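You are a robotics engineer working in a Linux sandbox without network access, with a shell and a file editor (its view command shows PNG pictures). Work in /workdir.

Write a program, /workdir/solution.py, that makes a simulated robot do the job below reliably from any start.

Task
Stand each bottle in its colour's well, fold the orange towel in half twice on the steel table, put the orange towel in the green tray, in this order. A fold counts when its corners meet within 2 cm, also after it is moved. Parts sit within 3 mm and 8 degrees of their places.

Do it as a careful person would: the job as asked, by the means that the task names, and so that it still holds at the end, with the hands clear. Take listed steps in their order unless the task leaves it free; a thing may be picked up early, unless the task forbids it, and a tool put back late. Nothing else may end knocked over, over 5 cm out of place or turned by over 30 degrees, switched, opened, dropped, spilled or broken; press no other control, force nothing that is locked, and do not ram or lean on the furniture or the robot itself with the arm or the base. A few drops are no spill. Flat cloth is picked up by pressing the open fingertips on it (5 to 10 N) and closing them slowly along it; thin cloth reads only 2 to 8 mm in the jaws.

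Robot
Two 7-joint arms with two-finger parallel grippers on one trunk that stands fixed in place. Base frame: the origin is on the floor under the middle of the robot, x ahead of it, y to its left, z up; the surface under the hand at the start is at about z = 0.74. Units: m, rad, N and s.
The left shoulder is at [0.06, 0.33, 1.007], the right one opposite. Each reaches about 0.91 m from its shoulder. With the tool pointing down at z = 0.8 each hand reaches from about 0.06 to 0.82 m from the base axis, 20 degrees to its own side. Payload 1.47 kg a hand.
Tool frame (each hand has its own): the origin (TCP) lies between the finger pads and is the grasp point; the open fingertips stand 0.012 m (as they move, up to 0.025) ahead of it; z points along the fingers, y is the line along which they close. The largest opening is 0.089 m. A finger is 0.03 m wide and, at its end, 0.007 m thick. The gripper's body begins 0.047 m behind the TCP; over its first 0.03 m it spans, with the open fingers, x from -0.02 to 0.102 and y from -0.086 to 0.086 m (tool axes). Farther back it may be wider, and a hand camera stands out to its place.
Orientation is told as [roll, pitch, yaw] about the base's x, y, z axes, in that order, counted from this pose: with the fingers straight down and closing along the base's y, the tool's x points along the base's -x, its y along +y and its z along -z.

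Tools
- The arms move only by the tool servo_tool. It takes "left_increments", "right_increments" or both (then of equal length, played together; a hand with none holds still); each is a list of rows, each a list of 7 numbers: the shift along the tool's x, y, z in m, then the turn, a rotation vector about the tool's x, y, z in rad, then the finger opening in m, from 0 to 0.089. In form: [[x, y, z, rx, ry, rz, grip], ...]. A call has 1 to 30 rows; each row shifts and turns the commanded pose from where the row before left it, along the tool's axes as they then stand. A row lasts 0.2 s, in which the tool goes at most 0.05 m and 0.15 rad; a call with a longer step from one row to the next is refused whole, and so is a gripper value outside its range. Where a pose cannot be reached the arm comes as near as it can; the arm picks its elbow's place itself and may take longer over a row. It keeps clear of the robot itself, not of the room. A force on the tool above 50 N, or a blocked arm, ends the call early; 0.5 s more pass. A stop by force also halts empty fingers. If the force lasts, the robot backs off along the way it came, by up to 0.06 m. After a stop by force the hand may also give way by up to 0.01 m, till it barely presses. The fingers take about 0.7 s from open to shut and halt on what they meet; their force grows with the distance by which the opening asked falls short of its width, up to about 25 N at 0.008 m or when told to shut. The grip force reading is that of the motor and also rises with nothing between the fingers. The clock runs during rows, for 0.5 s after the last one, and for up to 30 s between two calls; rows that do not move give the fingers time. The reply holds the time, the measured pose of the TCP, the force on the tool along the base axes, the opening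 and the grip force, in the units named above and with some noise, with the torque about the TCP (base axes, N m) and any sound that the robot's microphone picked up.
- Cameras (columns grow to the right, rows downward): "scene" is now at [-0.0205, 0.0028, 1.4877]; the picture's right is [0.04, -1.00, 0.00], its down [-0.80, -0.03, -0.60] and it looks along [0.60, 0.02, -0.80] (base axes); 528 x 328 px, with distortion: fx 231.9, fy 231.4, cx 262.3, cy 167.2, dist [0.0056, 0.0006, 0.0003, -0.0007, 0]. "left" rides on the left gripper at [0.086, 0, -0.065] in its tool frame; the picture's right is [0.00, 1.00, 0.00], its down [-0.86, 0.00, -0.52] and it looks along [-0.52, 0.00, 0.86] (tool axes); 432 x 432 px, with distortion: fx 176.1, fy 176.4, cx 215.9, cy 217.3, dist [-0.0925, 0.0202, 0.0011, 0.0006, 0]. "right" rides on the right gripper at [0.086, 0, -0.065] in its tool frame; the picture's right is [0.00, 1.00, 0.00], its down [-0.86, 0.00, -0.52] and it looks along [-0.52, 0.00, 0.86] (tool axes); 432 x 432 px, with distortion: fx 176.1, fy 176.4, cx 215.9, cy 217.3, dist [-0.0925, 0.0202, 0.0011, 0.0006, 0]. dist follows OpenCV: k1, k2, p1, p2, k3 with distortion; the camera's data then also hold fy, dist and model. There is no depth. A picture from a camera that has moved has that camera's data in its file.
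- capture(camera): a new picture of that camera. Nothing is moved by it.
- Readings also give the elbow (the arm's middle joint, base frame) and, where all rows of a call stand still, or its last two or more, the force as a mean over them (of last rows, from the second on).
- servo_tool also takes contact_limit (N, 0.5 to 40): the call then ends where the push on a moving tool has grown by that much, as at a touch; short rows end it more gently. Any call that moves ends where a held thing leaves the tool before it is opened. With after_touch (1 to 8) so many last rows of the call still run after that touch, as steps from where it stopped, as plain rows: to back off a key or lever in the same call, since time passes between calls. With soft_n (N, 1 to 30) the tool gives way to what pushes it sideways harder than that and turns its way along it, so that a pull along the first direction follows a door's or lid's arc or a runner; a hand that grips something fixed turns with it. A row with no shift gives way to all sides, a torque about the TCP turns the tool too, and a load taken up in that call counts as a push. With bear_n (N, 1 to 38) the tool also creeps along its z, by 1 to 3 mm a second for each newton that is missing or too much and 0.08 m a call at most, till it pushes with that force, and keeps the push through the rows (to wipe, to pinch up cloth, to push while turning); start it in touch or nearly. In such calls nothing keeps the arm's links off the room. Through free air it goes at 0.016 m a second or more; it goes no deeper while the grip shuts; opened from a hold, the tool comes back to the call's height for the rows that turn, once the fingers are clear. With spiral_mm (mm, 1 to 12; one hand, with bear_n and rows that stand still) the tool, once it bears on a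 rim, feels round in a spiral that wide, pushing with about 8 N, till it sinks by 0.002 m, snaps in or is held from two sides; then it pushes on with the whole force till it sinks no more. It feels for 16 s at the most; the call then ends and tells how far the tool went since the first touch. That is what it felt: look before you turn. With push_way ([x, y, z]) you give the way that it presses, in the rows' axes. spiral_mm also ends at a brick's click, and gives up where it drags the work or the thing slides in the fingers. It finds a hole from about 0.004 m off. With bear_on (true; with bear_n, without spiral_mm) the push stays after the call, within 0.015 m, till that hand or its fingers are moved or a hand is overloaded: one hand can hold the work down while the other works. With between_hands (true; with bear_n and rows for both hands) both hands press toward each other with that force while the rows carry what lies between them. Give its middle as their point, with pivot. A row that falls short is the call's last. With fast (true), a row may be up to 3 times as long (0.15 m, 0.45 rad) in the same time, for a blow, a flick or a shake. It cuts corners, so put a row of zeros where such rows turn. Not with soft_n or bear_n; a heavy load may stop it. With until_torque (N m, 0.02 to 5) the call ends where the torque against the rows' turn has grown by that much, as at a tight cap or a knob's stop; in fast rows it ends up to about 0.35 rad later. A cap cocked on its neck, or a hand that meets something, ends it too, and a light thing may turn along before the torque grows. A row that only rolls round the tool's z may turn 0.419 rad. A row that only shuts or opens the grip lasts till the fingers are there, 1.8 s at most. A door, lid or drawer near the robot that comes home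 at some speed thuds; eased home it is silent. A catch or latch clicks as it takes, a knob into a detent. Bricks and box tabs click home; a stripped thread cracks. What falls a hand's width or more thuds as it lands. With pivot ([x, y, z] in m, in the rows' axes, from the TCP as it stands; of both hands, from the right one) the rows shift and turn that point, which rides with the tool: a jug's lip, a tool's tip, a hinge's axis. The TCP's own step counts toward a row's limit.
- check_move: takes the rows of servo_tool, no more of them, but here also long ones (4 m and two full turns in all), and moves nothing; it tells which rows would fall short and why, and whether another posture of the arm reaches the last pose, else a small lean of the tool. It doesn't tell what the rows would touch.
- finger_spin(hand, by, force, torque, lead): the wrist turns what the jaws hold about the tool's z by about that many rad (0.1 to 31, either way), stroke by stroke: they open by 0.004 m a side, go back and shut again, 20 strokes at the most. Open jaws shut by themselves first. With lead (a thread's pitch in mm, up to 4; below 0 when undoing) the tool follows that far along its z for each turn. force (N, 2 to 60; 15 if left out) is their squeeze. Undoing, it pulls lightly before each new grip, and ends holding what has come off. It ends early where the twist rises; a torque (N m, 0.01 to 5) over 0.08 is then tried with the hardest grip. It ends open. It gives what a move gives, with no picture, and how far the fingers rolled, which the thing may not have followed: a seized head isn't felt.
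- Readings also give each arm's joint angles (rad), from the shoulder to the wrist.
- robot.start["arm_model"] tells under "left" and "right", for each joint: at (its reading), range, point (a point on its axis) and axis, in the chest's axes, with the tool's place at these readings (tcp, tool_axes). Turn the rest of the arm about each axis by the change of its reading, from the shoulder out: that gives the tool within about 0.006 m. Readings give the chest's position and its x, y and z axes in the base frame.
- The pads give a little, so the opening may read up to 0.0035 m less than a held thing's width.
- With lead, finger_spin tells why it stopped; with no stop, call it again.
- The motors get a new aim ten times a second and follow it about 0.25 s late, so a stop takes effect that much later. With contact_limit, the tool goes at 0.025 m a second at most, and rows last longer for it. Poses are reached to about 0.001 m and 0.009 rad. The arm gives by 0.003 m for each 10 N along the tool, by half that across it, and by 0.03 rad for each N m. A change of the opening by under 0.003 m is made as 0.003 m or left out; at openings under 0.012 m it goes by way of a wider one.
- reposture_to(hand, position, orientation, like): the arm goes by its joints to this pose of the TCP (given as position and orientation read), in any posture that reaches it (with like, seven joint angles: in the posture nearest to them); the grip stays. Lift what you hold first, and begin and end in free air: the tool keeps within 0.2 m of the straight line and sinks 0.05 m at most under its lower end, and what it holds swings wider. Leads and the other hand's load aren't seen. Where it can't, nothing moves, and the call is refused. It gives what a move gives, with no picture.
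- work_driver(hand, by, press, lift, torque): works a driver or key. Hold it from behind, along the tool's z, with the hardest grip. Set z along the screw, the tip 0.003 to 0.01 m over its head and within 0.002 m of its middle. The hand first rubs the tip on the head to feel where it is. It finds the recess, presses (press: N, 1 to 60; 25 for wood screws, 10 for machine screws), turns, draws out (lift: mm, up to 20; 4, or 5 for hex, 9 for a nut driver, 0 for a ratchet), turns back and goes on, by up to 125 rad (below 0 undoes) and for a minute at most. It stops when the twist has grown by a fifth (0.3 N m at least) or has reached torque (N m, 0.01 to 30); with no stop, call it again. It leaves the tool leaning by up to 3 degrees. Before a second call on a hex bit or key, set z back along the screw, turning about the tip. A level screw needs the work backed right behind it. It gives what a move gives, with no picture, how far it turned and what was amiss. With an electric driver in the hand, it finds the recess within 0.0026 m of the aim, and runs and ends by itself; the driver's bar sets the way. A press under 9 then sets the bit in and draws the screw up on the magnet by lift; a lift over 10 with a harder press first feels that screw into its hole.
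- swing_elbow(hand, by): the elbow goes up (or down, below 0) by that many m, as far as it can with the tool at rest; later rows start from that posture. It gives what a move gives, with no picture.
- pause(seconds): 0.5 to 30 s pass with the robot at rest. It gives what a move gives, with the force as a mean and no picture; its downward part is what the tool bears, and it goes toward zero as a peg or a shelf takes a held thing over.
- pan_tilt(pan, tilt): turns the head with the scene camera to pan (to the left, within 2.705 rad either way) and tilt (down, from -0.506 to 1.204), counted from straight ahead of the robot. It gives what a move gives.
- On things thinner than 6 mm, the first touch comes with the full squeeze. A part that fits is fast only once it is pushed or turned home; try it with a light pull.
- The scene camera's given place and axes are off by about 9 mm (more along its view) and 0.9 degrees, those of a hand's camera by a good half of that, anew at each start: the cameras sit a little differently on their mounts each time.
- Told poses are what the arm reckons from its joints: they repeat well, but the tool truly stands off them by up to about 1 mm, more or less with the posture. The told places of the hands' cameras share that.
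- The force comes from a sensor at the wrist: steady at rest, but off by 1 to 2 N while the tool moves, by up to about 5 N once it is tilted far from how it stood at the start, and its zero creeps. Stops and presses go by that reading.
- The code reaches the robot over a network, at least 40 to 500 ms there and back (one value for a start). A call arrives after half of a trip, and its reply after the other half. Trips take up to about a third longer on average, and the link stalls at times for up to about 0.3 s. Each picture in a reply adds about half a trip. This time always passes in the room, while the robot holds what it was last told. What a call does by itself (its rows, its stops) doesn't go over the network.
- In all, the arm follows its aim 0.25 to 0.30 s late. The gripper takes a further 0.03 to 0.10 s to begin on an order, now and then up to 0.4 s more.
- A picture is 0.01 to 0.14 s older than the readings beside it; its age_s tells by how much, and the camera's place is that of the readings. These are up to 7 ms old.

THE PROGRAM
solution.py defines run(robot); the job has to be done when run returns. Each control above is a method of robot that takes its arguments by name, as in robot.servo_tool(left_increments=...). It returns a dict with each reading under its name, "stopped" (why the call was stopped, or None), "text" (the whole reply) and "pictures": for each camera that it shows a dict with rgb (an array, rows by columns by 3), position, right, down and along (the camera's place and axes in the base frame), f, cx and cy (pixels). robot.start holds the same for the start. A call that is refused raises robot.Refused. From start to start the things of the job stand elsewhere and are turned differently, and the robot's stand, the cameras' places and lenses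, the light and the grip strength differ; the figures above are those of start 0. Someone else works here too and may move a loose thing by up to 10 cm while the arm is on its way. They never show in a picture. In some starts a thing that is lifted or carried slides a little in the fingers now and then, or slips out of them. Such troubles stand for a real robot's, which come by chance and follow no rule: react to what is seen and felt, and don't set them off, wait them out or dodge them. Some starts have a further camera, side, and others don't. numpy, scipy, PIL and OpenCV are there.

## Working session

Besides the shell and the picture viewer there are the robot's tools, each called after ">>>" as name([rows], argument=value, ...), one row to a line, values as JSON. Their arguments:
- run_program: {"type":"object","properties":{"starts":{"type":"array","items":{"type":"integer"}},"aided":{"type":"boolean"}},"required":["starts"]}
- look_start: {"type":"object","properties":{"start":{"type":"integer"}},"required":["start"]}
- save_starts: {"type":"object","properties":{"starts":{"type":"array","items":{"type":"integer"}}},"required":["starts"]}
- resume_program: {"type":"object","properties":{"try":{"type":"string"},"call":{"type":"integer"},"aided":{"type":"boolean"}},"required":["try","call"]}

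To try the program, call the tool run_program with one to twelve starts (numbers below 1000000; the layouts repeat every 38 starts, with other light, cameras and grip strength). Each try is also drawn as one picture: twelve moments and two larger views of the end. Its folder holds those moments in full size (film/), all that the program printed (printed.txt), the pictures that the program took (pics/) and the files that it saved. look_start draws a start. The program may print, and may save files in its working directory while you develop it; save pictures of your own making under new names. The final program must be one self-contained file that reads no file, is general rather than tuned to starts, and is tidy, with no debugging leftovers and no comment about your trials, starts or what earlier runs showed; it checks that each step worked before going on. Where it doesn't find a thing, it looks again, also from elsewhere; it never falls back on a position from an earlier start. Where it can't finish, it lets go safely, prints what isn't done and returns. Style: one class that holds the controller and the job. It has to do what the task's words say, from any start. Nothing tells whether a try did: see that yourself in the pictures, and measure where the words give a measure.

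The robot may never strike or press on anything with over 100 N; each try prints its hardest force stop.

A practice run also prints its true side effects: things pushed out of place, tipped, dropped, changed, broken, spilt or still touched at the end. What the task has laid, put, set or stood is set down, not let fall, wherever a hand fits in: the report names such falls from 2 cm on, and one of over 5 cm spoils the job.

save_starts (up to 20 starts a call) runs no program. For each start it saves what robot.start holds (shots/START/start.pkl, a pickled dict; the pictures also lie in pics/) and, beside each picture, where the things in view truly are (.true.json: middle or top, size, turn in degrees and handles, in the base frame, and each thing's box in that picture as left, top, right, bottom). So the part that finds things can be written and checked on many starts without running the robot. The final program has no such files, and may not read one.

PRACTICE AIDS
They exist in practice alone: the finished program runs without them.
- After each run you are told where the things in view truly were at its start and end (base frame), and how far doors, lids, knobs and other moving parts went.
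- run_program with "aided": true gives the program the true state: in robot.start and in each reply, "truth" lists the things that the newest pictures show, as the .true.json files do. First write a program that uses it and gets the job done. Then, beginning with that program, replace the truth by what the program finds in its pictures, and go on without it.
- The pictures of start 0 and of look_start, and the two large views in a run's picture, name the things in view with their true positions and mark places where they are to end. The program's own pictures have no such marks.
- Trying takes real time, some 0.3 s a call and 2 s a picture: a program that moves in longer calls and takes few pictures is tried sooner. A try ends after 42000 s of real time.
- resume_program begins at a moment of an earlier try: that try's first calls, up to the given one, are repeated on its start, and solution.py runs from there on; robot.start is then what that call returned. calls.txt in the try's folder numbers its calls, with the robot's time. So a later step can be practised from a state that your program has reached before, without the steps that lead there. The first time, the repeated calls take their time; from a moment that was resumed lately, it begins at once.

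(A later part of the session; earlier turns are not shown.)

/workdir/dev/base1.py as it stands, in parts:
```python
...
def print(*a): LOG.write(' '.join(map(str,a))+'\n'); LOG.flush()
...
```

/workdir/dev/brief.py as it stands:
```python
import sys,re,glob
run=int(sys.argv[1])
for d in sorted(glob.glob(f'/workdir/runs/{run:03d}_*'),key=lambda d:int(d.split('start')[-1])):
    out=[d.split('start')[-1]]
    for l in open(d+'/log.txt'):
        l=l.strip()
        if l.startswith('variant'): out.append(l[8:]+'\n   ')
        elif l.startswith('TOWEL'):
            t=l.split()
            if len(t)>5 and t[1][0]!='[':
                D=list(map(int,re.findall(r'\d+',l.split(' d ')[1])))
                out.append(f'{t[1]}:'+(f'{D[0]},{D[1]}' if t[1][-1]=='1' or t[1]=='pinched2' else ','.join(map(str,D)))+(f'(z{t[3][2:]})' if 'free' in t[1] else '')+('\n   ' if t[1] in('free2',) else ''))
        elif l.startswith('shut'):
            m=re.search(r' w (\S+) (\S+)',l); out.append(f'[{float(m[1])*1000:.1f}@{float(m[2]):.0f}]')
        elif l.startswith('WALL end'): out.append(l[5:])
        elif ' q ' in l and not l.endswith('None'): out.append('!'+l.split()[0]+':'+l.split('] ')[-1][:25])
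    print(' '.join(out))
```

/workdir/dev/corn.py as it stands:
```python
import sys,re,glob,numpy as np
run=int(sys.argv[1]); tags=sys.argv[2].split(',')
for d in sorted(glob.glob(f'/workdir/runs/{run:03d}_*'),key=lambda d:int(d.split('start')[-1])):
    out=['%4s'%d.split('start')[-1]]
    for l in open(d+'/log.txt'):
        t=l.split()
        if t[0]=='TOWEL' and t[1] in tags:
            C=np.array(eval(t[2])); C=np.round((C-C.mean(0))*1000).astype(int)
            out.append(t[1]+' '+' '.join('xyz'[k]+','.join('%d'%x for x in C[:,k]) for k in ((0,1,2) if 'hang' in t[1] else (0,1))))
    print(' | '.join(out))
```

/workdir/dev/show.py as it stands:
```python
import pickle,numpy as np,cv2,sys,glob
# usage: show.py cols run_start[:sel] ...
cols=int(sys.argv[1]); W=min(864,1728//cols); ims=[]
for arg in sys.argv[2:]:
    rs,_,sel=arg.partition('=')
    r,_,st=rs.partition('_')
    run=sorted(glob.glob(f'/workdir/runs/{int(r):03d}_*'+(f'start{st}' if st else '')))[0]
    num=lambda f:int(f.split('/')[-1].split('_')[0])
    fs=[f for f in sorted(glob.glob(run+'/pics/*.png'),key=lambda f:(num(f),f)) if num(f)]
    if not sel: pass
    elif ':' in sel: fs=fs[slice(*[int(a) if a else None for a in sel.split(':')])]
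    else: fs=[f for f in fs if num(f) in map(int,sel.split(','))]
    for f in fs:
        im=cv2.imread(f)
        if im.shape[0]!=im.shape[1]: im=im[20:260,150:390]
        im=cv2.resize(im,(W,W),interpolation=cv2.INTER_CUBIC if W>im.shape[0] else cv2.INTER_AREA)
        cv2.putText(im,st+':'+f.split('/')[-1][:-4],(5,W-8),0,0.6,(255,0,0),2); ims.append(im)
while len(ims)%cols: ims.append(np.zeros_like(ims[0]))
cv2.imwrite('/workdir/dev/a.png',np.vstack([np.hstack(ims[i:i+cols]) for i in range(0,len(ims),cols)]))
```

>>> run_program(starts=[37,75,113,151,189,227,265,303,341,379,417,455], aided=true)

```text
start 37: the program ran to its end; ended at 122 s after 46 calls; force stops 0; side effects: none; picture: runs/012_start37/film.png
truly, at the start (base frame, m): red care bottle middle [0.381, 0.258, 0.784], turned -137.0 degrees; yellow care bottle middle [0.709, 0.294, 0.779], turned 113.0 degrees; blue care bottle middle [0.362, 0.386, 0.774], turned -8.0 degrees; green care bottle middle [0.568, 0.355, 0.787], turned -85.0 degrees; white care bottle middle [0.505, 0.244, 0.777], turned -11.0 degrees; purple care bottle middle [0.431, 0.384, 0.782], turned -92.0 degrees; pink care bottle middle [0.626, 0.334, 0.772], turned -13.0 degrees; orange towel middle [0.505, -0.056, 0.741], its own corners [[0.354, -0.269, 0.741], [0.634, -0.275, 0.741], [0.649, 0.147, 0.741], [0.369, 0.154, 0.741]], 100% lying open; steel table top [0.69, -0.05, 0.74], turned -90.0 degrees; tray top [0.587, -0.469, 0.744], turned -102.0 degrees; green tray middle [0.587, -0.469, 0.755], turned -102.0 degrees; leaflet middle [0.822, -0.056, 0.873], turned -90.0 degrees
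truly, at the end (base frame, m): red care bottle middle [0.381, 0.258, 0.784], turned -137.0 degrees; yellow care bottle middle [0.709, 0.294, 0.779], turned 113.0 degrees; blue care bottle middle [0.362, 0.386, 0.774], turned -8.0 degrees; green care bottle middle [0.568, 0.355, 0.787], turned -85.0 degrees; purple care bottle middle [0.431, 0.384, 0.782], turned -92.0 degrees; orange towel middle [0.619, -0.482, 0.749], its own corners [[0.517, -0.41, 0.745], [0.518, -0.436, 0.745], [0.543, -0.381, 0.745], [0.527, -0.407, 0.747]], 30% lying open; steel table top [0.69, -0.05, 0.74], turned -90.0 degrees; tray top [0.587, -0.469, 0.744], turned -102.0 degrees; green tray middle [0.587, -0.469, 0.755], turned -102.0 degrees

start 75: the program ran to its end; ended at 96 s after 48 calls; force stops 0; side effects: none; picture: runs/012_start75/film.png
truly, at the start (base frame, m): red care bottle middle [0.381, 0.258, 0.784], turned -137.0 degrees; yellow care bottle middle [0.709, 0.294, 0.779], turned 113.0 degrees; blue care bottle middle [0.362, 0.386, 0.774], turned -8.0 degrees; green care bottle middle [0.568, 0.355, 0.787], turned -85.0 degrees; white care bottle middle [0.505, 0.244, 0.777], turned -11.0 degrees; purple care bottle middle [0.431, 0.384, 0.782], turned -92.0 degrees; pink care bottle middle [0.626, 0.334, 0.772], turned -13.0 degrees; orange towel middle [0.505, -0.056, 0.741], its own corners [[0.354, -0.269, 0.741], [0.634, -0.275, 0.741], [0.649, 0.147, 0.741], [0.369, 0.154, 0.741]], 100% lying open; steel table top [0.69, -0.05, 0.74], turned -90.0 degrees; tray top [0.587, -0.469, 0.744], turned -102.0 degrees
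truly, at the end (base frame, m): red care bottle middle [0.381, 0.258, 0.784], turned -137.0 degrees; yellow care bottle middle [0.709, 0.294, 0.779], turned 113.0 degrees; blue care bottle middle [0.362, 0.386, 0.774], turned -8.0 degrees; purple care bottle middle [0.431, 0.384, 0.782], turned -92.0 degrees; orange towel middle [0.603, -0.485, 0.748], its own corners [[0.509, -0.396, 0.747], [0.512, -0.4, 0.745], [0.532, -0.395, 0.748], [0.507, -0.425, 0.748]], 28% lying open; steel table top [0.69, -0.05, 0.74], turned -90.0 degrees; tray top [0.587, -0.469, 0.744], turned -102.0 degrees; green tray middle [0.587, -0.469, 0.755], turned -102.0 degrees

start 113: the program ran to its end; ended at 113 s after 48 calls; force stops 0; side effects: none; picture: runs/012_start113/film.png
truly, at the start (base frame, m): red care bottle middle [0.381, 0.258, 0.784], turned -137.0 degrees; yellow care bottle middle [0.709, 0.294, 0.779], turned 113.0 degrees; blue care bottle middle [0.362, 0.386, 0.774], turned -8.0 degrees; green care bottle middle [0.568, 0.355, 0.787], turned -85.0 degrees; white care bottle middle [0.505, 0.244, 0.777], turned -11.0 degrees; purple care bottle middle [0.431, 0.384, 0.782], turned -92.0 degrees; pink care bottle middle [0.626, 0.334, 0.772], turned -13.0 degrees; orange towel middle [0.505, -0.056, 0.741], its own corners [[0.354, -0.269, 0.741], [0.634, -0.275, 0.741], [0.649, 0.147, 0.741], [0.369, 0.154, 0.741]], 100% lying open; steel table top [0.69, -0.05, 0.74], turned -90.0 degrees; tray top [0.587, -0.469, 0.744], turned -102.0 degrees; leaflet middle [0.822, -0.056, 0.873], turned -90.0 degrees
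truly, at the end (base frame, m): red care bottle middle [0.381, 0.258, 0.784], turned -137.0 degrees; yellow care bottle middle [0.709, 0.294, 0.779], turned 113.0 degrees; blue care bottle middle [0.362, 0.386, 0.774], turned -8.0 degrees; purple care bottle middle [0.431, 0.384, 0.782], turned -92.0 degrees; orange towel middle [0.603, -0.475, 0.749], its own corners [[0.51, -0.39, 0.747], [0.514, -0.392, 0.745], [0.547, -0.37, 0.746], [0.515, -0.402, 0.749]], 29% lying open; steel table top [0.69, -0.05, 0.74], turned -90.0 degrees; tray top [0.587, -0.469, 0.744], turned -102.0 degrees; green tray middle [0.587, -0.469, 0.755], turned -102.0 degrees

start 151: the program ran to its end; ended at 101 s after 46 calls; force stops 0; side effects: none; picture: runs/012_start151/film.png
truly, at the start (base frame, m): red care bottle middle [0.381, 0.258, 0.784], turned -137.0 degrees; yellow care bottle middle [0.709, 0.294, 0.779], turned 113.0 degrees; blue care bottle middle [0.362, 0.386, 0.774], turned -8.0 degrees; green care bottle middle [0.568, 0.355, 0.787], turned -85.0 degrees; white care bottle middle [0.505, 0.244, 0.777], turned -11.0 degrees; purple care bottle middle [0.431, 0.384, 0.782], turned -92.0 degrees; pink care bottle middle [0.626, 0.334, 0.772], turned -13.0 degrees; orange towel middle [0.505, -0.056, 0.741], its own corners [[0.354, -0.269, 0.741], [0.634, -0.275, 0.741], [0.649, 0.147, 0.741], [0.369, 0.154, 0.741]], 100% lying open; steel table top [0.69, -0.05, 0.74], turned -90.0 degrees; tray top [0.587, -0.469, 0.744], turned -102.0 degrees; leaflet middle [0.822, -0.056, 0.873], turned -90.0 degrees
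truly, at the end (base frame, m): red care bottle middle [0.381, 0.258, 0.784], turned -137.0 degrees; yellow care bottle middle [0.709, 0.294, 0.779], turned 113.0 degrees; blue care bottle middle [0.362, 0.386, 0.774], turned -8.0 degrees; green care bottle middle [0.568, 0.355, 0.787], turned -85.0 degrees; purple care bottle middle [0.431, 0.384, 0.782], turned -92.0 degrees; orange towel middle [0.598, -0.484, 0.748], its own corners [[0.51, -0.392, 0.747], [0.512, -0.396, 0.745], [0.536, -0.383, 0.745], [0.508, -0.415, 0.748]], 28% lying open; steel table top [0.69, -0.05, 0.74], turned -90.0 degrees; tray top [0.587, -0.469, 0.744], turned -102.0 degrees; green tray middle [0.587, -0.469, 0.755], turned -102.0 degrees

start 189: the program ran to its end; ended at 104 s after 46 calls; force stops 0; side effects: none; picture: runs/012_start189/film.png
truly, at the start (base frame, m): red care bottle middle [0.381, 0.258, 0.784], turned -137.0 degrees; yellow care bottle middle [0.709, 0.294, 0.779], turned 113.0 degrees; blue care bottle middle [0.362, 0.386, 0.774], turned -8.0 degrees; green care bottle middle [0.568, 0.355, 0.787], turned -85.0 degrees; white care bottle middle [0.505, 0.244, 0.777], turned -11.0 degrees; purple care bottle middle [0.431, 0.384, 0.782], turned -92.0 degrees; pink care bottle middle [0.626, 0.334, 0.772], turned -13.0 degrees; orange towel middle [0.505, -0.056, 0.741], its own corners [[0.354, -0.269, 0.741], [0.634, -0.275, 0.741], [0.649, 0.147, 0.741], [0.369, 0.154, 0.741]], 100% lying open; steel table top [0.69, -0.05, 0.74], turned -90.0 degrees; tray top [0.587, -0.469, 0.744], turned -102.0 degrees
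truly, at the end (base frame, m): red care bottle middle [0.381, 0.258, 0.784], turned -137.0 degrees; yellow care bottle middle [0.709, 0.294, 0.779], turned 113.0 degrees; blue care bottle middle [0.362, 0.386, 0.774], turned -8.0 degrees; purple care bottle middle [0.431, 0.384, 0.782], turned -92.0 degrees; orange towel middle [0.621, -0.476, 0.752], its own corners [[0.521, -0.4, 0.746], [0.526, -0.416, 0.745], [0.525, -0.409, 0.75], [0.531, -0.414, 0.749]], 25% lying open; steel table top [0.69, -0.05, 0.74], turned -90.0 degrees; tray top [0.587, -0.469, 0.744], turned -102.0 degrees; green tray middle [0.587, -0.469, 0.755], turned -102.0 degrees

start 227: the program ran to its end; ended at 116 s after 48 calls; force stops 0; side effects: none; picture: runs/012_start227/film.png
truly, at the start (base frame, m): red care bottle middle [0.381, 0.258, 0.784], turned -137.0 degrees; yellow care bottle middle [0.709, 0.294, 0.779], turned 113.0 degrees; blue care bottle middle [0.362, 0.386, 0.774], turned -8.0 degrees; green care bottle middle [0.568, 0.355, 0.787], turned -85.0 degrees; white care bottle middle [0.505, 0.244, 0.777], turned -11.0 degrees; purple care bottle middle [0.431, 0.384, 0.782], turned -92.0 degrees; pink care bottle middle [0.626, 0.334, 0.772], turned -13.0 degrees; orange towel middle [0.505, -0.056, 0.741], its own corners [[0.354, -0.269, 0.741], [0.634, -0.275, 0.741], [0.649, 0.147, 0.741], [0.369, 0.154, 0.741]], 100% lying open; steel table top [0.69, -0.05, 0.74], turned -90.0 degrees; tray top [0.587, -0.469, 0.744], turned -102.0 degrees
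truly, at the end (base frame, m): red care bottle middle [0.381, 0.258, 0.784], turned -137.0 degrees; yellow care bottle middle [0.709, 0.294, 0.779], turned 113.0 degrees; blue care bottle middle [0.362, 0.386, 0.774], turned -8.0 degrees; purple care bottle middle [0.431, 0.384, 0.782], turned -92.0 degrees; orange towel middle [0.612, -0.489, 0.75], its own corners [[0.515, -0.398, 0.747], [0.517, -0.406, 0.745], [0.528, -0.422, 0.751], [0.535, -0.42, 0.748]], 27% lying open; steel table top [0.69, -0.05, 0.74], turned -90.0 degrees; tray top [0.587, -0.469, 0.744], turned -102.0 degrees; green tray middle [0.587, -0.469, 0.755], turned -102.0 degrees

start 265: the program ran to its end; ended at 150 s after 46 calls; force stops 0; side effects: none; picture: runs/012_start265/film.png
truly, at the start (base frame, m): red care bottle middle [0.381, 0.258, 0.784], turned -137.0 degrees; yellow care bottle middle [0.709, 0.294, 0.779], turned 113.0 degrees; blue care bottle middle [0.362, 0.386, 0.774], turned -8.0 degrees; green care bottle middle [0.568, 0.355, 0.787], turned -85.0 degrees; white care bottle middle [0.505, 0.244, 0.777], turned -11.0 degrees; purple care bottle middle [0.431, 0.384, 0.782], turned -92.0 degrees; pink care bottle middle [0.626, 0.334, 0.772], turned -13.0 degrees; orange towel middle [0.505, -0.056, 0.741], its own corners [[0.354, -0.269, 0.741], [0.634, -0.275, 0.741], [0.649, 0.147, 0.741], [0.369, 0.154, 0.741]], 100% lying open; steel table top [0.69, -0.05, 0.74], turned -90.0 degrees; tray top [0.587, -0.469, 0.744], turned -102.0 degrees; leaflet middle [0.822, -0.056, 0.873], turned -90.0 degrees
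truly, at the end (base frame, m): red care bottle middle [0.381, 0.258, 0.784], turned -137.0 degrees; yellow care bottle middle [0.709, 0.294, 0.779], turned 113.0 degrees; blue care bottle middle [0.362, 0.386, 0.774], turned -8.0 degrees; purple care bottle middle [0.431, 0.384, 0.782], turned -92.0 degrees; orange towel middle [0.534, -0.454, 0.754], its own corners [[0.505, -0.56, 0.745], [0.612, -0.5, 0.745], [0.389, -0.407, 0.741], [0.333, -0.478, 0.741]], 50% lying open; steel table top [0.69, -0.05, 0.74], turned -90.0 degrees; tray top [0.587, -0.469, 0.744], turned -102.0 degrees; green tray middle [0.587, -0.469, 0.755], turned -102.0 degrees

start 303: the program ran to its end; ended at 118 s after 48 calls; force stops 0; side effects: none; picture: runs/012_start303/film.png
truly, at the start (base frame, m): red care bottle middle [0.381, 0.258, 0.784], turned -137.0 degrees; yellow care bottle middle [0.709, 0.294, 0.779], turned 113.0 degrees; blue care bottle middle [0.362, 0.386, 0.774], turned -8.0 degrees; green care bottle middle [0.568, 0.355, 0.787], turned -85.0 degrees; white care bottle middle [0.505, 0.244, 0.777], turned -11.0 degrees; purple care bottle middle [0.431, 0.384, 0.782], turned -92.0 degrees; pink care bottle middle [0.626, 0.334, 0.772], turned -13.0 degrees; orange towel middle [0.505, -0.056, 0.741], its own corners [[0.354, -0.269, 0.741], [0.634, -0.275, 0.741], [0.649, 0.147, 0.741], [0.369, 0.154, 0.741]], 100% lying open; steel table top [0.69, -0.05, 0.74], turned -90.0 degrees; tray top [0.587, -0.469, 0.744], turned -102.0 degrees; leaflet middle [0.822, -0.056, 0.873], turned -90.0 degrees
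truly, at the end (base frame, m): red care bottle middle [0.381, 0.258, 0.784], turned -137.0 degrees; yellow care bottle middle [0.709, 0.294, 0.779], turned 113.0 degrees; blue care bottle middle [0.362, 0.386, 0.774], turned -8.0 degrees; green care bottle middle [0.568, 0.355, 0.787], turned -85.0 degrees; purple care bottle middle [0.431, 0.384, 0.782], turned -92.0 degrees; orange towel middle [0.616, -0.485, 0.749], its own corners [[0.518, -0.399, 0.746], [0.507, -0.41, 0.746], [0.539, -0.409, 0.75], [0.544, -0.409, 0.748]], 27% lying open; steel table top [0.69, -0.05, 0.74], turned -90.0 degrees; tray top [0.587, -0.469, 0.744], turned -102.0 degrees; green tray middle [0.587, -0.469, 0.755], turned -102.0 degrees

start 341: the program ran to its end; ended at 109 s after 46 calls; force stops 0; side effects: none; picture: runs/012_start341/film.png
truly, at the start (base frame, m): red care bottle middle [0.381, 0.258, 0.784], turned -137.0 degrees; yellow care bottle middle [0.709, 0.294, 0.779], turned 113.0 degrees; blue care bottle middle [0.362, 0.386, 0.774], turned -8.0 degrees; green care bottle middle [0.568, 0.355, 0.787], turned -85.0 degrees; white care bottle middle [0.505, 0.244, 0.777], turned -11.0 degrees; purple care bottle middle [0.431, 0.384, 0.782], turned -92.0 degrees; pink care bottle middle [0.626, 0.334, 0.772], turned -13.0 degrees; orange towel middle [0.505, -0.056, 0.741], its own corners [[0.354, -0.269, 0.741], [0.634, -0.275, 0.741], [0.649, 0.147, 0.741], [0.369, 0.154, 0.741]], 100% lying open; steel table top [0.69, -0.05, 0.74], turned -90.0 degrees; tray top [0.587, -0.469, 0.744], turned -102.0 degrees
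truly, at the end (base frame, m): red care bottle middle [0.381, 0.258, 0.784], turned -137.0 degrees; yellow care bottle middle [0.709, 0.294, 0.779], turned 113.0 degrees; blue care bottle middle [0.362, 0.386, 0.774], turned -8.0 degrees; green care bottle middle [0.568, 0.355, 0.787], turned -85.0 degrees; white care bottle middle [0.505, 0.244, 0.777], turned -11.0 degrees; purple care bottle middle [0.431, 0.384, 0.782], turned -92.0 degrees; pink care bottle middle [0.626, 0.334, 0.772], turned -13.0 degrees; orange towel middle [0.598, -0.472, 0.75], its own corners [[0.511, -0.381, 0.747], [0.516, -0.39, 0.745], [0.51, -0.395, 0.75], [0.512, -0.395, 0.748]], 27% lying open; steel table top [0.69, -0.05, 0.74], turned -90.0 degrees; tray top [0.587, -0.469, 0.744], turned -102.0 degrees; green tray middle [0.587, -0.469, 0.755], turned -102.0 degrees

start 379: the program ran to its end; ended at 100 s after 44 calls; force stops 0; side effects: none; picture: runs/012_start379/film.png
truly, at the start (base frame, m): red care bottle middle [0.381, 0.258, 0.784], turned -137.0 degrees; yellow care bottle middle [0.709, 0.294, 0.779], turned 113.0 degrees; blue care bottle middle [0.362, 0.386, 0.774], turned -8.0 degrees; green care bottle middle [0.568, 0.355, 0.787], turned -85.0 degrees; white care bottle middle [0.505, 0.244, 0.777], turned -11.0 degrees; purple care bottle middle [0.431, 0.384, 0.782], turned -92.0 degrees; pink care bottle middle [0.626, 0.334, 0.772], turned -13.0 degrees; orange towel middle [0.505, -0.056, 0.741], its own corners [[0.354, -0.269, 0.741], [0.634, -0.275, 0.741], [0.649, 0.147, 0.741], [0.369, 0.154, 0.741]], 100% lying open; steel table top [0.69, -0.05, 0.74], turned -90.0 degrees; tray top [0.587, -0.469, 0.744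], turned -102.0 degrees; green tray middle [0.587, -0.469, 0.755], turned -102.0 degrees
truly, at the end (base frame, m): red care bottle middle [0.381, 0.258, 0.784], turned -137.0 degrees; yellow care bottle middle [0.709, 0.294, 0.779], turned 113.0 degrees; blue care bottle middle [0.362, 0.386, 0.774], turned -8.0 degrees; green care bottle middle [0.568, 0.355, 0.787], turned -85.0 degrees; white care bottle middle [0.505, 0.244, 0.777], turned -11.0 degrees; purple care bottle middle [0.431, 0.384, 0.782], turned -92.0 degrees; pink care bottle middle [0.626, 0.334, 0.772], turned -13.0 degrees; orange towel middle [0.587, -0.491, 0.754], its own corners [[0.458, -0.54, 0.783], [0.527, -0.453, 0.749], [0.544, -0.366, 0.745], [0.443, -0.494, 0.752]], 34% lying open; steel table top [0.69, -0.05, 0.74], turned -90.0 degrees; tray top [0.587, -0.469, 0.744], turned -102.0 degrees; green tray middle [0.587, -0.469, 0.755], turned -102.0 degrees

start 417: the program ran to its end; ended at 133 s after 46 calls; force stops 0; side effects: none; picture: runs/012_start417/film.png
truly, at the start (base frame, m): red care bottle middle [0.381, 0.258, 0.784], turned -137.0 degrees; yellow care bottle middle [0.709, 0.294, 0.779], turned 113.0 degrees; blue care bottle middle [0.362, 0.386, 0.774], turned -8.0 degrees; green care bottle middle [0.568, 0.355, 0.787], turned -85.0 degrees; white care bottle middle [0.505, 0.244, 0.777], turned -11.0 degrees; purple care bottle middle [0.431, 0.384, 0.782], turned -92.0 degrees; pink care bottle middle [0.626, 0.334, 0.772], turned -13.0 degrees; orange towel middle [0.505, -0.056, 0.741], its own corners [[0.354, -0.269, 0.741], [0.634, -0.275, 0.741], [0.649, 0.147, 0.741], [0.369, 0.154, 0.741]], 100% lying open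; steel table top [0.69, -0.05, 0.74], turned -90.0 degrees; tray top [0.587, -0.469, 0.744], turned -102.0 degrees
truly, at the end (base frame, m): red care bottle middle [0.381, 0.258, 0.784], turned -137.0 degrees; yellow care bottle middle [0.709, 0.294, 0.779], turned 113.0 degrees; blue care bottle middle [0.362, 0.386, 0.774], turned -8.0 degrees; green care bottle middle [0.568, 0.355, 0.787], turned -85.0 degrees; white care bottle middle [0.505, 0.244, 0.777], turned -11.0 degrees; purple care bottle middle [0.431, 0.384, 0.782], turned -92.0 degrees; pink care bottle middle [0.626, 0.334, 0.772], turned -13.0 degrees; orange towel middle [0.63, -0.482, 0.752], its own corners [[0.589, -0.37, 0.745], [0.502, -0.441, 0.745], [0.562, -0.392, 0.746], [0.567, -0.392, 0.745]], 27% lying open; steel table top [0.69, -0.05, 0.74], turned -90.0 degrees; tray top [0.587, -0.469, 0.744], turned -102.0 degrees; green tray middle [0.587, -0.469, 0.755], turned -102.0 degrees

start 455: the program ran to its end; ended at 148 s after 44 calls; force stops 0; side effects: none; picture: runs/012_start455/film.png
truly, at the start (base frame, m): red care bottle middle [0.381, 0.258, 0.784], turned -137.0 degrees; yellow care bottle middle [0.709, 0.294, 0.779], turned 113.0 degrees; blue care bottle middle [0.362, 0.386, 0.774], turned -8.0 degrees; green care bottle middle [0.568, 0.355, 0.787], turned -85.0 degrees; white care bottle middle [0.505, 0.244, 0.777], turned -11.0 degrees; purple care bottle middle [0.431, 0.384, 0.782], turned -92.0 degrees; pink care bottle middle [0.626, 0.334, 0.772], turned -13.0 degrees; orange towel middle [0.505, -0.056, 0.741], its own corners [[0.354, -0.268, 0.741], [0.634, -0.274, 0.741], [0.649, 0.148, 0.741], [0.369, 0.154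, 0.741]], 100% lying open; steel table top [0.69, -0.05, 0.74], turned -90.0 degrees; tray top [0.587, -0.469, 0.744], turned -102.0 degrees; leaflet middle [0.822, -0.056, 0.873], turned -90.0 degrees
truly, at the end (base frame, m): red care bottle middle [0.381, 0.258, 0.784], turned -137.0 degrees; yellow care bottle middle [0.709, 0.294, 0.779], turned 113.0 degrees; blue care bottle middle [0.362, 0.386, 0.774], turned -8.0 degrees; green care bottle middle [0.568, 0.355, 0.787], turned -85.0 degrees; white care bottle middle [0.505, 0.244, 0.777], turned -11.0 degrees; purple care bottle middle [0.431, 0.384, 0.782], turned -92.0 degrees; pink care bottle middle [0.626, 0.334, 0.772], turned -13.0 degrees; orange towel middle [0.604, -0.485, 0.751], its own corners [[0.489, -0.407, 0.745], [0.53, -0.384, 0.745], [0.517, -0.446, 0.75], [0.528, -0.422, 0.75]], 28% lying open; steel table top [0.69, -0.05, 0.74], turned -90.0 degrees; tray top [0.587, -0.469, 0.744], turned -102.0 degrees; green tray middle [0.587, -0.469, 0.755], turned -102.0 degrees
```

```bash
cd /workdir; python3 dev/brief.py 12;  python3 dev/corn.py 12 hang2,out2,free2,free3
```

```text
37 0 0.048 10 0 0 edge
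    [2.4@28] [3.2@3] pinched1:238,239 hang1:10,13 free1:6,9(z758) [5.2@4] pinched2:6,8 hang2:9,9,9,21,25,29 out2:9,10,11,22,26,32 laid2:5,6,10,10,15,20 free2:5,6,10,11,15,21(z779)
    [7.2@23] pinched3:6,9,10,15,16,23 carry:19,33,35,40,48,73 free3:11,26,30,31,39,60(z777) end 1413
75 1 0.048 10 0.015 1 edge
    [2.7@7] [2.7@6] pinched1:238,238 hang1:8,12 free1:6,9(z758) [5.3@28] pinched2:7,9 hang2:9,11,12,14,20,22 out2:11,12,13,16,21,22 laid2:9,9,10,11,18,19 free2:8,9,10,11,18,19(z768)
    [3.6@28] pinched3:5,8,12,19,19,20 carry:21,27,29,29,39,40 free3:5,21,23,26,29,39(z775) end 1100
113 2 0.045 14 0.01 1 edge
    [3.2@4] [2.9@5] pinched1:238,238 hang1:10,12 free1:5,9(z758) [6.1@15] pinched2:5,9 hang2:9,14,14,17,22,24 out2:6,16,16,17,26,26 laid2:5,7,14,15,19,20 free2:5,7,14,15,19,20(z774)
    [9.6@25] pinched3:5,8,11,11,18,19 carry:5,16,18,46,50,50 free3:5,11,13,40,42,45(z776) end 1194
151 3 0.052 14 0.02 0 edge
    [2.6@4] [2.6@6] pinched1:238,239 hang1:7,14 free1:6,9(z758) [7.6@7] pinched2:6,9 hang2:6,7,21,21,22,23 out2:11,16,19,25,29,33 laid2:6,12,13,13,25,26 free2:5,12,13,14,25,26(z763)
    [4.0@23] pinched3:6,9,12,17,25,26 carry:3,25,27,32,34,40 free3:5,20,23,27,28,43(z77) end 1076
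189 4 0.089 10 0 0 edge
    [2.8@5] [2.8@6] pinched1:237,238 hang1:9,12 free1:6,9(z758) [6.4@14] pinched2:6,14 hang2:9,19,36,37,41,44 out2:7,18,32,35,36,37 laid2:7,10,17,18,19,21 free2:7,10,17,18,19,21(z787)
    [9.7@26] pinched3:6,8,14,17,17,21 carry:9,29,31,66,70,78 free3:7,8,9,11,17,17(z788) end 1337
227 5 0.089 10 0.015 1 edge
    [3.3@2] [2.3@28] pinched1:238,238 hang1:11,12 free1:5,8(z758) [5.0@28] pinched2:5,6 hang2:7,8,14,20,20,26 out2:7,12,13,17,25,28 laid2:8,11,19,21,30,32 free2:9,11,19,21,30,31(z774)
    [13.5@28] pinched3:8,9,11,16,20,23 carry:11,17,31,37,37,43 free3:8,8,20,23,28,30(z786) end 1414
265 6 0.089 14 0.025 0 edge
    [3.1@4] [2.8@5] pinched1:238,238 hang1:8,13 free1:6,9(z758) [75.6@7] pinched2:6,19 !move:stopped in row 4 (right h hang2:6,19,322,328,336,342 out2:6,19,322,328,336,342 laid2:6,28,309,315,330,336 free2:6,27,309,315,331,337(z777)
    [2.8@6] pinched3:6,34,307,313,338,344 carry:103,136,185,212,251,315 free3:90,123,191,192,242,280(z777) end 1633
303 7 0.08 10 0.01 1 edge
    [2.5@28] [2.5@28] pinched1:237,238 hang1:9,11 free1:5,9(z758) [4.5@28] pinched2:5,12 hang2:6,20,23,51,56,56 out2:6,28,28,38,43,44 laid2:5,5,10,14,15,16 free2:5,5,10,14,15,16(z779)
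    [5.9@20] pinched3:5,7,9,14,15,16 carry:14,17,33,40,43,51 free3:5,16,24,28,32,37(z775) end 1362
341 8 0.048 10 0.01 1 shallow
    [3.3@3] [2.9@4] pinched1:237,238 hang1:8,12 free1:5,7(z759) [4.4@26] pinched2:6,12 hang2:14,20,37,43,49,54 laid2:8,22,24,31,41,47 free2:8,23,24,32,41,47(z785)
    [4.8@26] pinched3:7,22,23,30,39,45 carry:7,14,15,16,19,21 free3:3,7,9,10,14,14(z78) end 1231
379 9 0.048 14 0.02 0 shallow
    [2.8@5] [2.8@4] pinched1:238,240 hang1:11,12 free1:6,9(z758) [2.4@28] pinched2:5,14 hang2:55,61,95,106,111,161 laid2:50,113,137,144,180,229 free2:50,113,136,144,180,229(z787)
    [2.8@28] pinched3:49,103,137,138,184,233 carry:76,83,83,119,148,195 free3:57,89,94,116,163,198(z783) end 1054
417 10 0.089 10 0.01 1 shallow
    [2.9@7] [2.9@6] pinched1:238,238 hang1:9,12 free1:5,7(z759) [6.4@21] pinched2:6,9 hang2:7,14,16,19,28,33 laid2:9,9,17,25,31,40 free2:9,10,17,25,30,40(z78)
    [8.0@27] pinched3:6,8,11,23,27,32 carry:4,14,17,88,92,105 free3:5,31,35,77,81,112(z78) end 1529
455 11 0.089 14 0.02 0 shallow
    [3.2@3] [3.2@4] pinched1:238,238 hang1:9,12 free1:6,8(z758) [91.2@4] pinched2:6,8 !move:stopped in row 3 (right h hang2:5,18,315,320,330,335 laid2:11,16,21,50,54,69 free2:12,16,22,51,54,70(z79)
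    [6.4@6] pinched3:12,16,22,50,53,69 carry:30,43,43,44,56,72 free3:26,38,42,47,48,64(z791) end 1869
  37 | hang2 x4,-12,7,0 y2,-14,8,3 z-6,4,0,2 | out2 x1,7,-6,-1 y6,-18,11,2 | free2 x-1,2,-2,0 y4,-11,9,-2 | free3 x-9,-8,17,1 y-2,-28,27,2
  75 | hang2 x7,8,-1,-12 y-1,-6,5,2 z-5,2,2,2 | out2 x-2,7,-5,-1 y6,8,-3,-13 | free2 x-3,5,-2,0 y7,5,-2,-12 | free3 x-6,-3,17,-8 y8,4,9,-21
 113 | hang2 x4,10,-4,-11 y-1,-9,8,2 z-7,3,1,1 | out2 x0,11,-8,-3 y4,12,-6,-10 | free2 x-1,3,-2,1 y9,8,-5,-11 | free3 x-12,-8,25,-7 y-1,-3,19,-13
 151 | hang2 x8,10,-7,-10 y-5,-6,9,4 z-5,2,1,1 | out2 x-1,8,-7,1 y8,16,-9,-16 | free2 x-1,3,-1,-1 y10,8,-4,-16 | free3 x-6,-4,20,-8 y5,1,14,-18
 189 | hang2 x-9,-5,5,8 y-17,-19,21,14 z-8,10,-4,0 | out2 x13,16,-16,-11 y-12,-7,9,11 | free2 x-8,11,-5,2 y-12,-1,7,5 | free3 x-5,0,-1,5 y10,-6,1,-4
 227 | hang2 x5,4,-5,-4 y-3,-10,8,5 z5,8,-9,-3 | out2 x3,9,-7,-5 y7,4,-10,-2 | free2 x9,12,-16,-6 y10,2,-9,-4 | free3 x-9,-7,4,11 y13,5,-11,-9
 265 | hang2 x-10,3,4,3 y-173,-159,169,163 z-1,-1,1,-1 | out2 x-10,3,4,3 y-173,-159,169,163 | free2 x33,44,-38,-38 y-169,-144,160,154 | free3 x45,152,-71,-127 y-74,-14,79,8
 303 | hang2 x18,-16,1,-4 y8,-37,15,12 z3,6,-5,-4 | out2 x1,26,-15,-10 y21,-14,-2,-5 | free2 x0,4,-5,0 y11,-3,-4,-3 | free3 x-9,-20,12,17 y8,-3,-2,-2
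 341 | hang2 x-12,-26,24,14 y-12,-5,8,9 z-14,-2,12,2 | free2 x-9,-26,21,14 y8,-7,-2,1 | free3 x-1,4,-2,0 y9,0,-5,-5
 379 | hang2 x-78,20,75,-16 y-36,3,-4,37 z-18,18,19,-18 | free2 x-129,51,100,-21 y-21,-25,-16,62 | free3 x-35,34,51,-50 y-77,10,97,-31
 417 | hang2 x5,6,-7,-4 y-3,-16,11,8 z-1,8,-6,-1 | free2 x-4,4,0,2 y1,-23,16,6 | free3 x34,-53,7,12 y29,-42,7,7
 455 | hang2 x-9,1,5,4 y-170,-155,165,160 z-1,-1,1,-1 | free2 x-10,33,-5,-19 y-1,-28,11,19 | free3 x-27,14,1,12 y8,31,-31,-7
```

```bash
cd /workdir; python3 - <<'E'
import numpy as np,re
for var,s in enumerate([37,75,113,151,189,227,265,303,341,379,417,455]):
    rng=np.random.default_rng(var+20); J=lambda: rng.uniform(-.002,.002,2)
    J();J();j=J();da=rng.uniform(-.02,.02)
    L=open(f'runs/012_start{s}/log.txt').read().split('\n')
    C=np.array(eval([l for l in L if l.startswith('TOWEL hang2')][0].split()[2]))
    print(s,'da %.1f'%np.degrees(da),'jy %.1f'%(j[1]*1000),'scissor %.0f'%((C[0,0]+C[1,0]-C[2,0]-C[3,0])*500),'dz %.0f'%((C[0,2]+C[1,2]-C[2,2]-C[3,2])*500),[re.search(r'M \[.*?\]',l)[0] for l in L if l.startswith(('fingers','lev ')) and ' right ' in l][2:5])
E
python3 dev/show.py 6 12_37=0:6 12_75=0:6 12_113=0:6 12_189=0:6
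```

```text
37 da -0.9 jy -1.7 scissor -8 dz -2 ['M [-0.12, 0.08, 0.0]', 'M [0.04, -0.03, 0.0]', 'M [0.06, -0.03, 0.0]']
75 da -0.2 jy 1.9 scissor 14 dz -3 ['M [-0.07, 0.01, -0.02]', 'M [-0.12, -0.02, -0.02]', 'M [0.07, -0.03, 0.0]']
113 da 0.8 jy 2.0 scissor 15 dz -3 ['M [-0.16, 0.15, 0.01]', 'M [-0.14, 0.13, 0.01]', 'M [-0.07, 0.16, 0.03]']
151 da -0.7 jy 1.4 scissor 17 dz -2 ['M [-0.11, 0.1, 0.03]', 'M [-0.02, -0.03, 0.01]', 'M [-0.02, -0.02, 0.01]']
189 da 0.9 jy 0.3 scissor -14 dz 3 ['M [-0.14, 0.01, 0.02]', 'M [-0.01, 0.02, 0.02]', 'M [-0.03, 0.0, 0.01]']
227 da 1.1 jy -1.2 scissor 9 dz 13 ['M [-0.11, 0.11, 0.03]', 'M [-0.14, 0.07, 0.03]', 'M [-0.15, 0.07, 0.03]']
265 da 0.3 jy 0.2 scissor -7 dz -1 ['M [0.0, -0.04, 0.01]', 'M [-0.02, -0.01, 0.0]', 'M [-0.05, 0.02, 0.0]']
303 da -1.1 jy 1.2 scissor 3 dz 9 ['M [0.03, 0.03, 0.0]', 'M [0.04, 0.05, -0.01]', 'M [0.04, 0.04, -0.01]']
341 da 0.9 jy -0.7 scissor -38 dz -15 ['M [-0.11, 0.06, 0.01]', 'M [-0.07, 0.04, 0.01]', 'M [0.04, 0.07, 0.02]']
379 da -0.2 jy -1.9 scissor -58 dz -1 ['M [-0.08, 0.02, 0.0]', 'M [0.0, 0.01, 0.0]', 'M [0.03, 0.0, -0.01]']
417 da -0.4 jy 1.5 scissor 11 dz 7 ['M [-0.09, 0.06, 0.02]', 'M [-0.05, 0.07, 0.02]', 'M [-0.08, 0.08, 0.02]']
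455 da -1.0 jy -1.8 scissor -9 dz -1 ['M [0.02, -0.01, 0.02]', 'M [0.02, -0.03, -0.01]', 'M [-0.02, -0.05, -0.02]']
```

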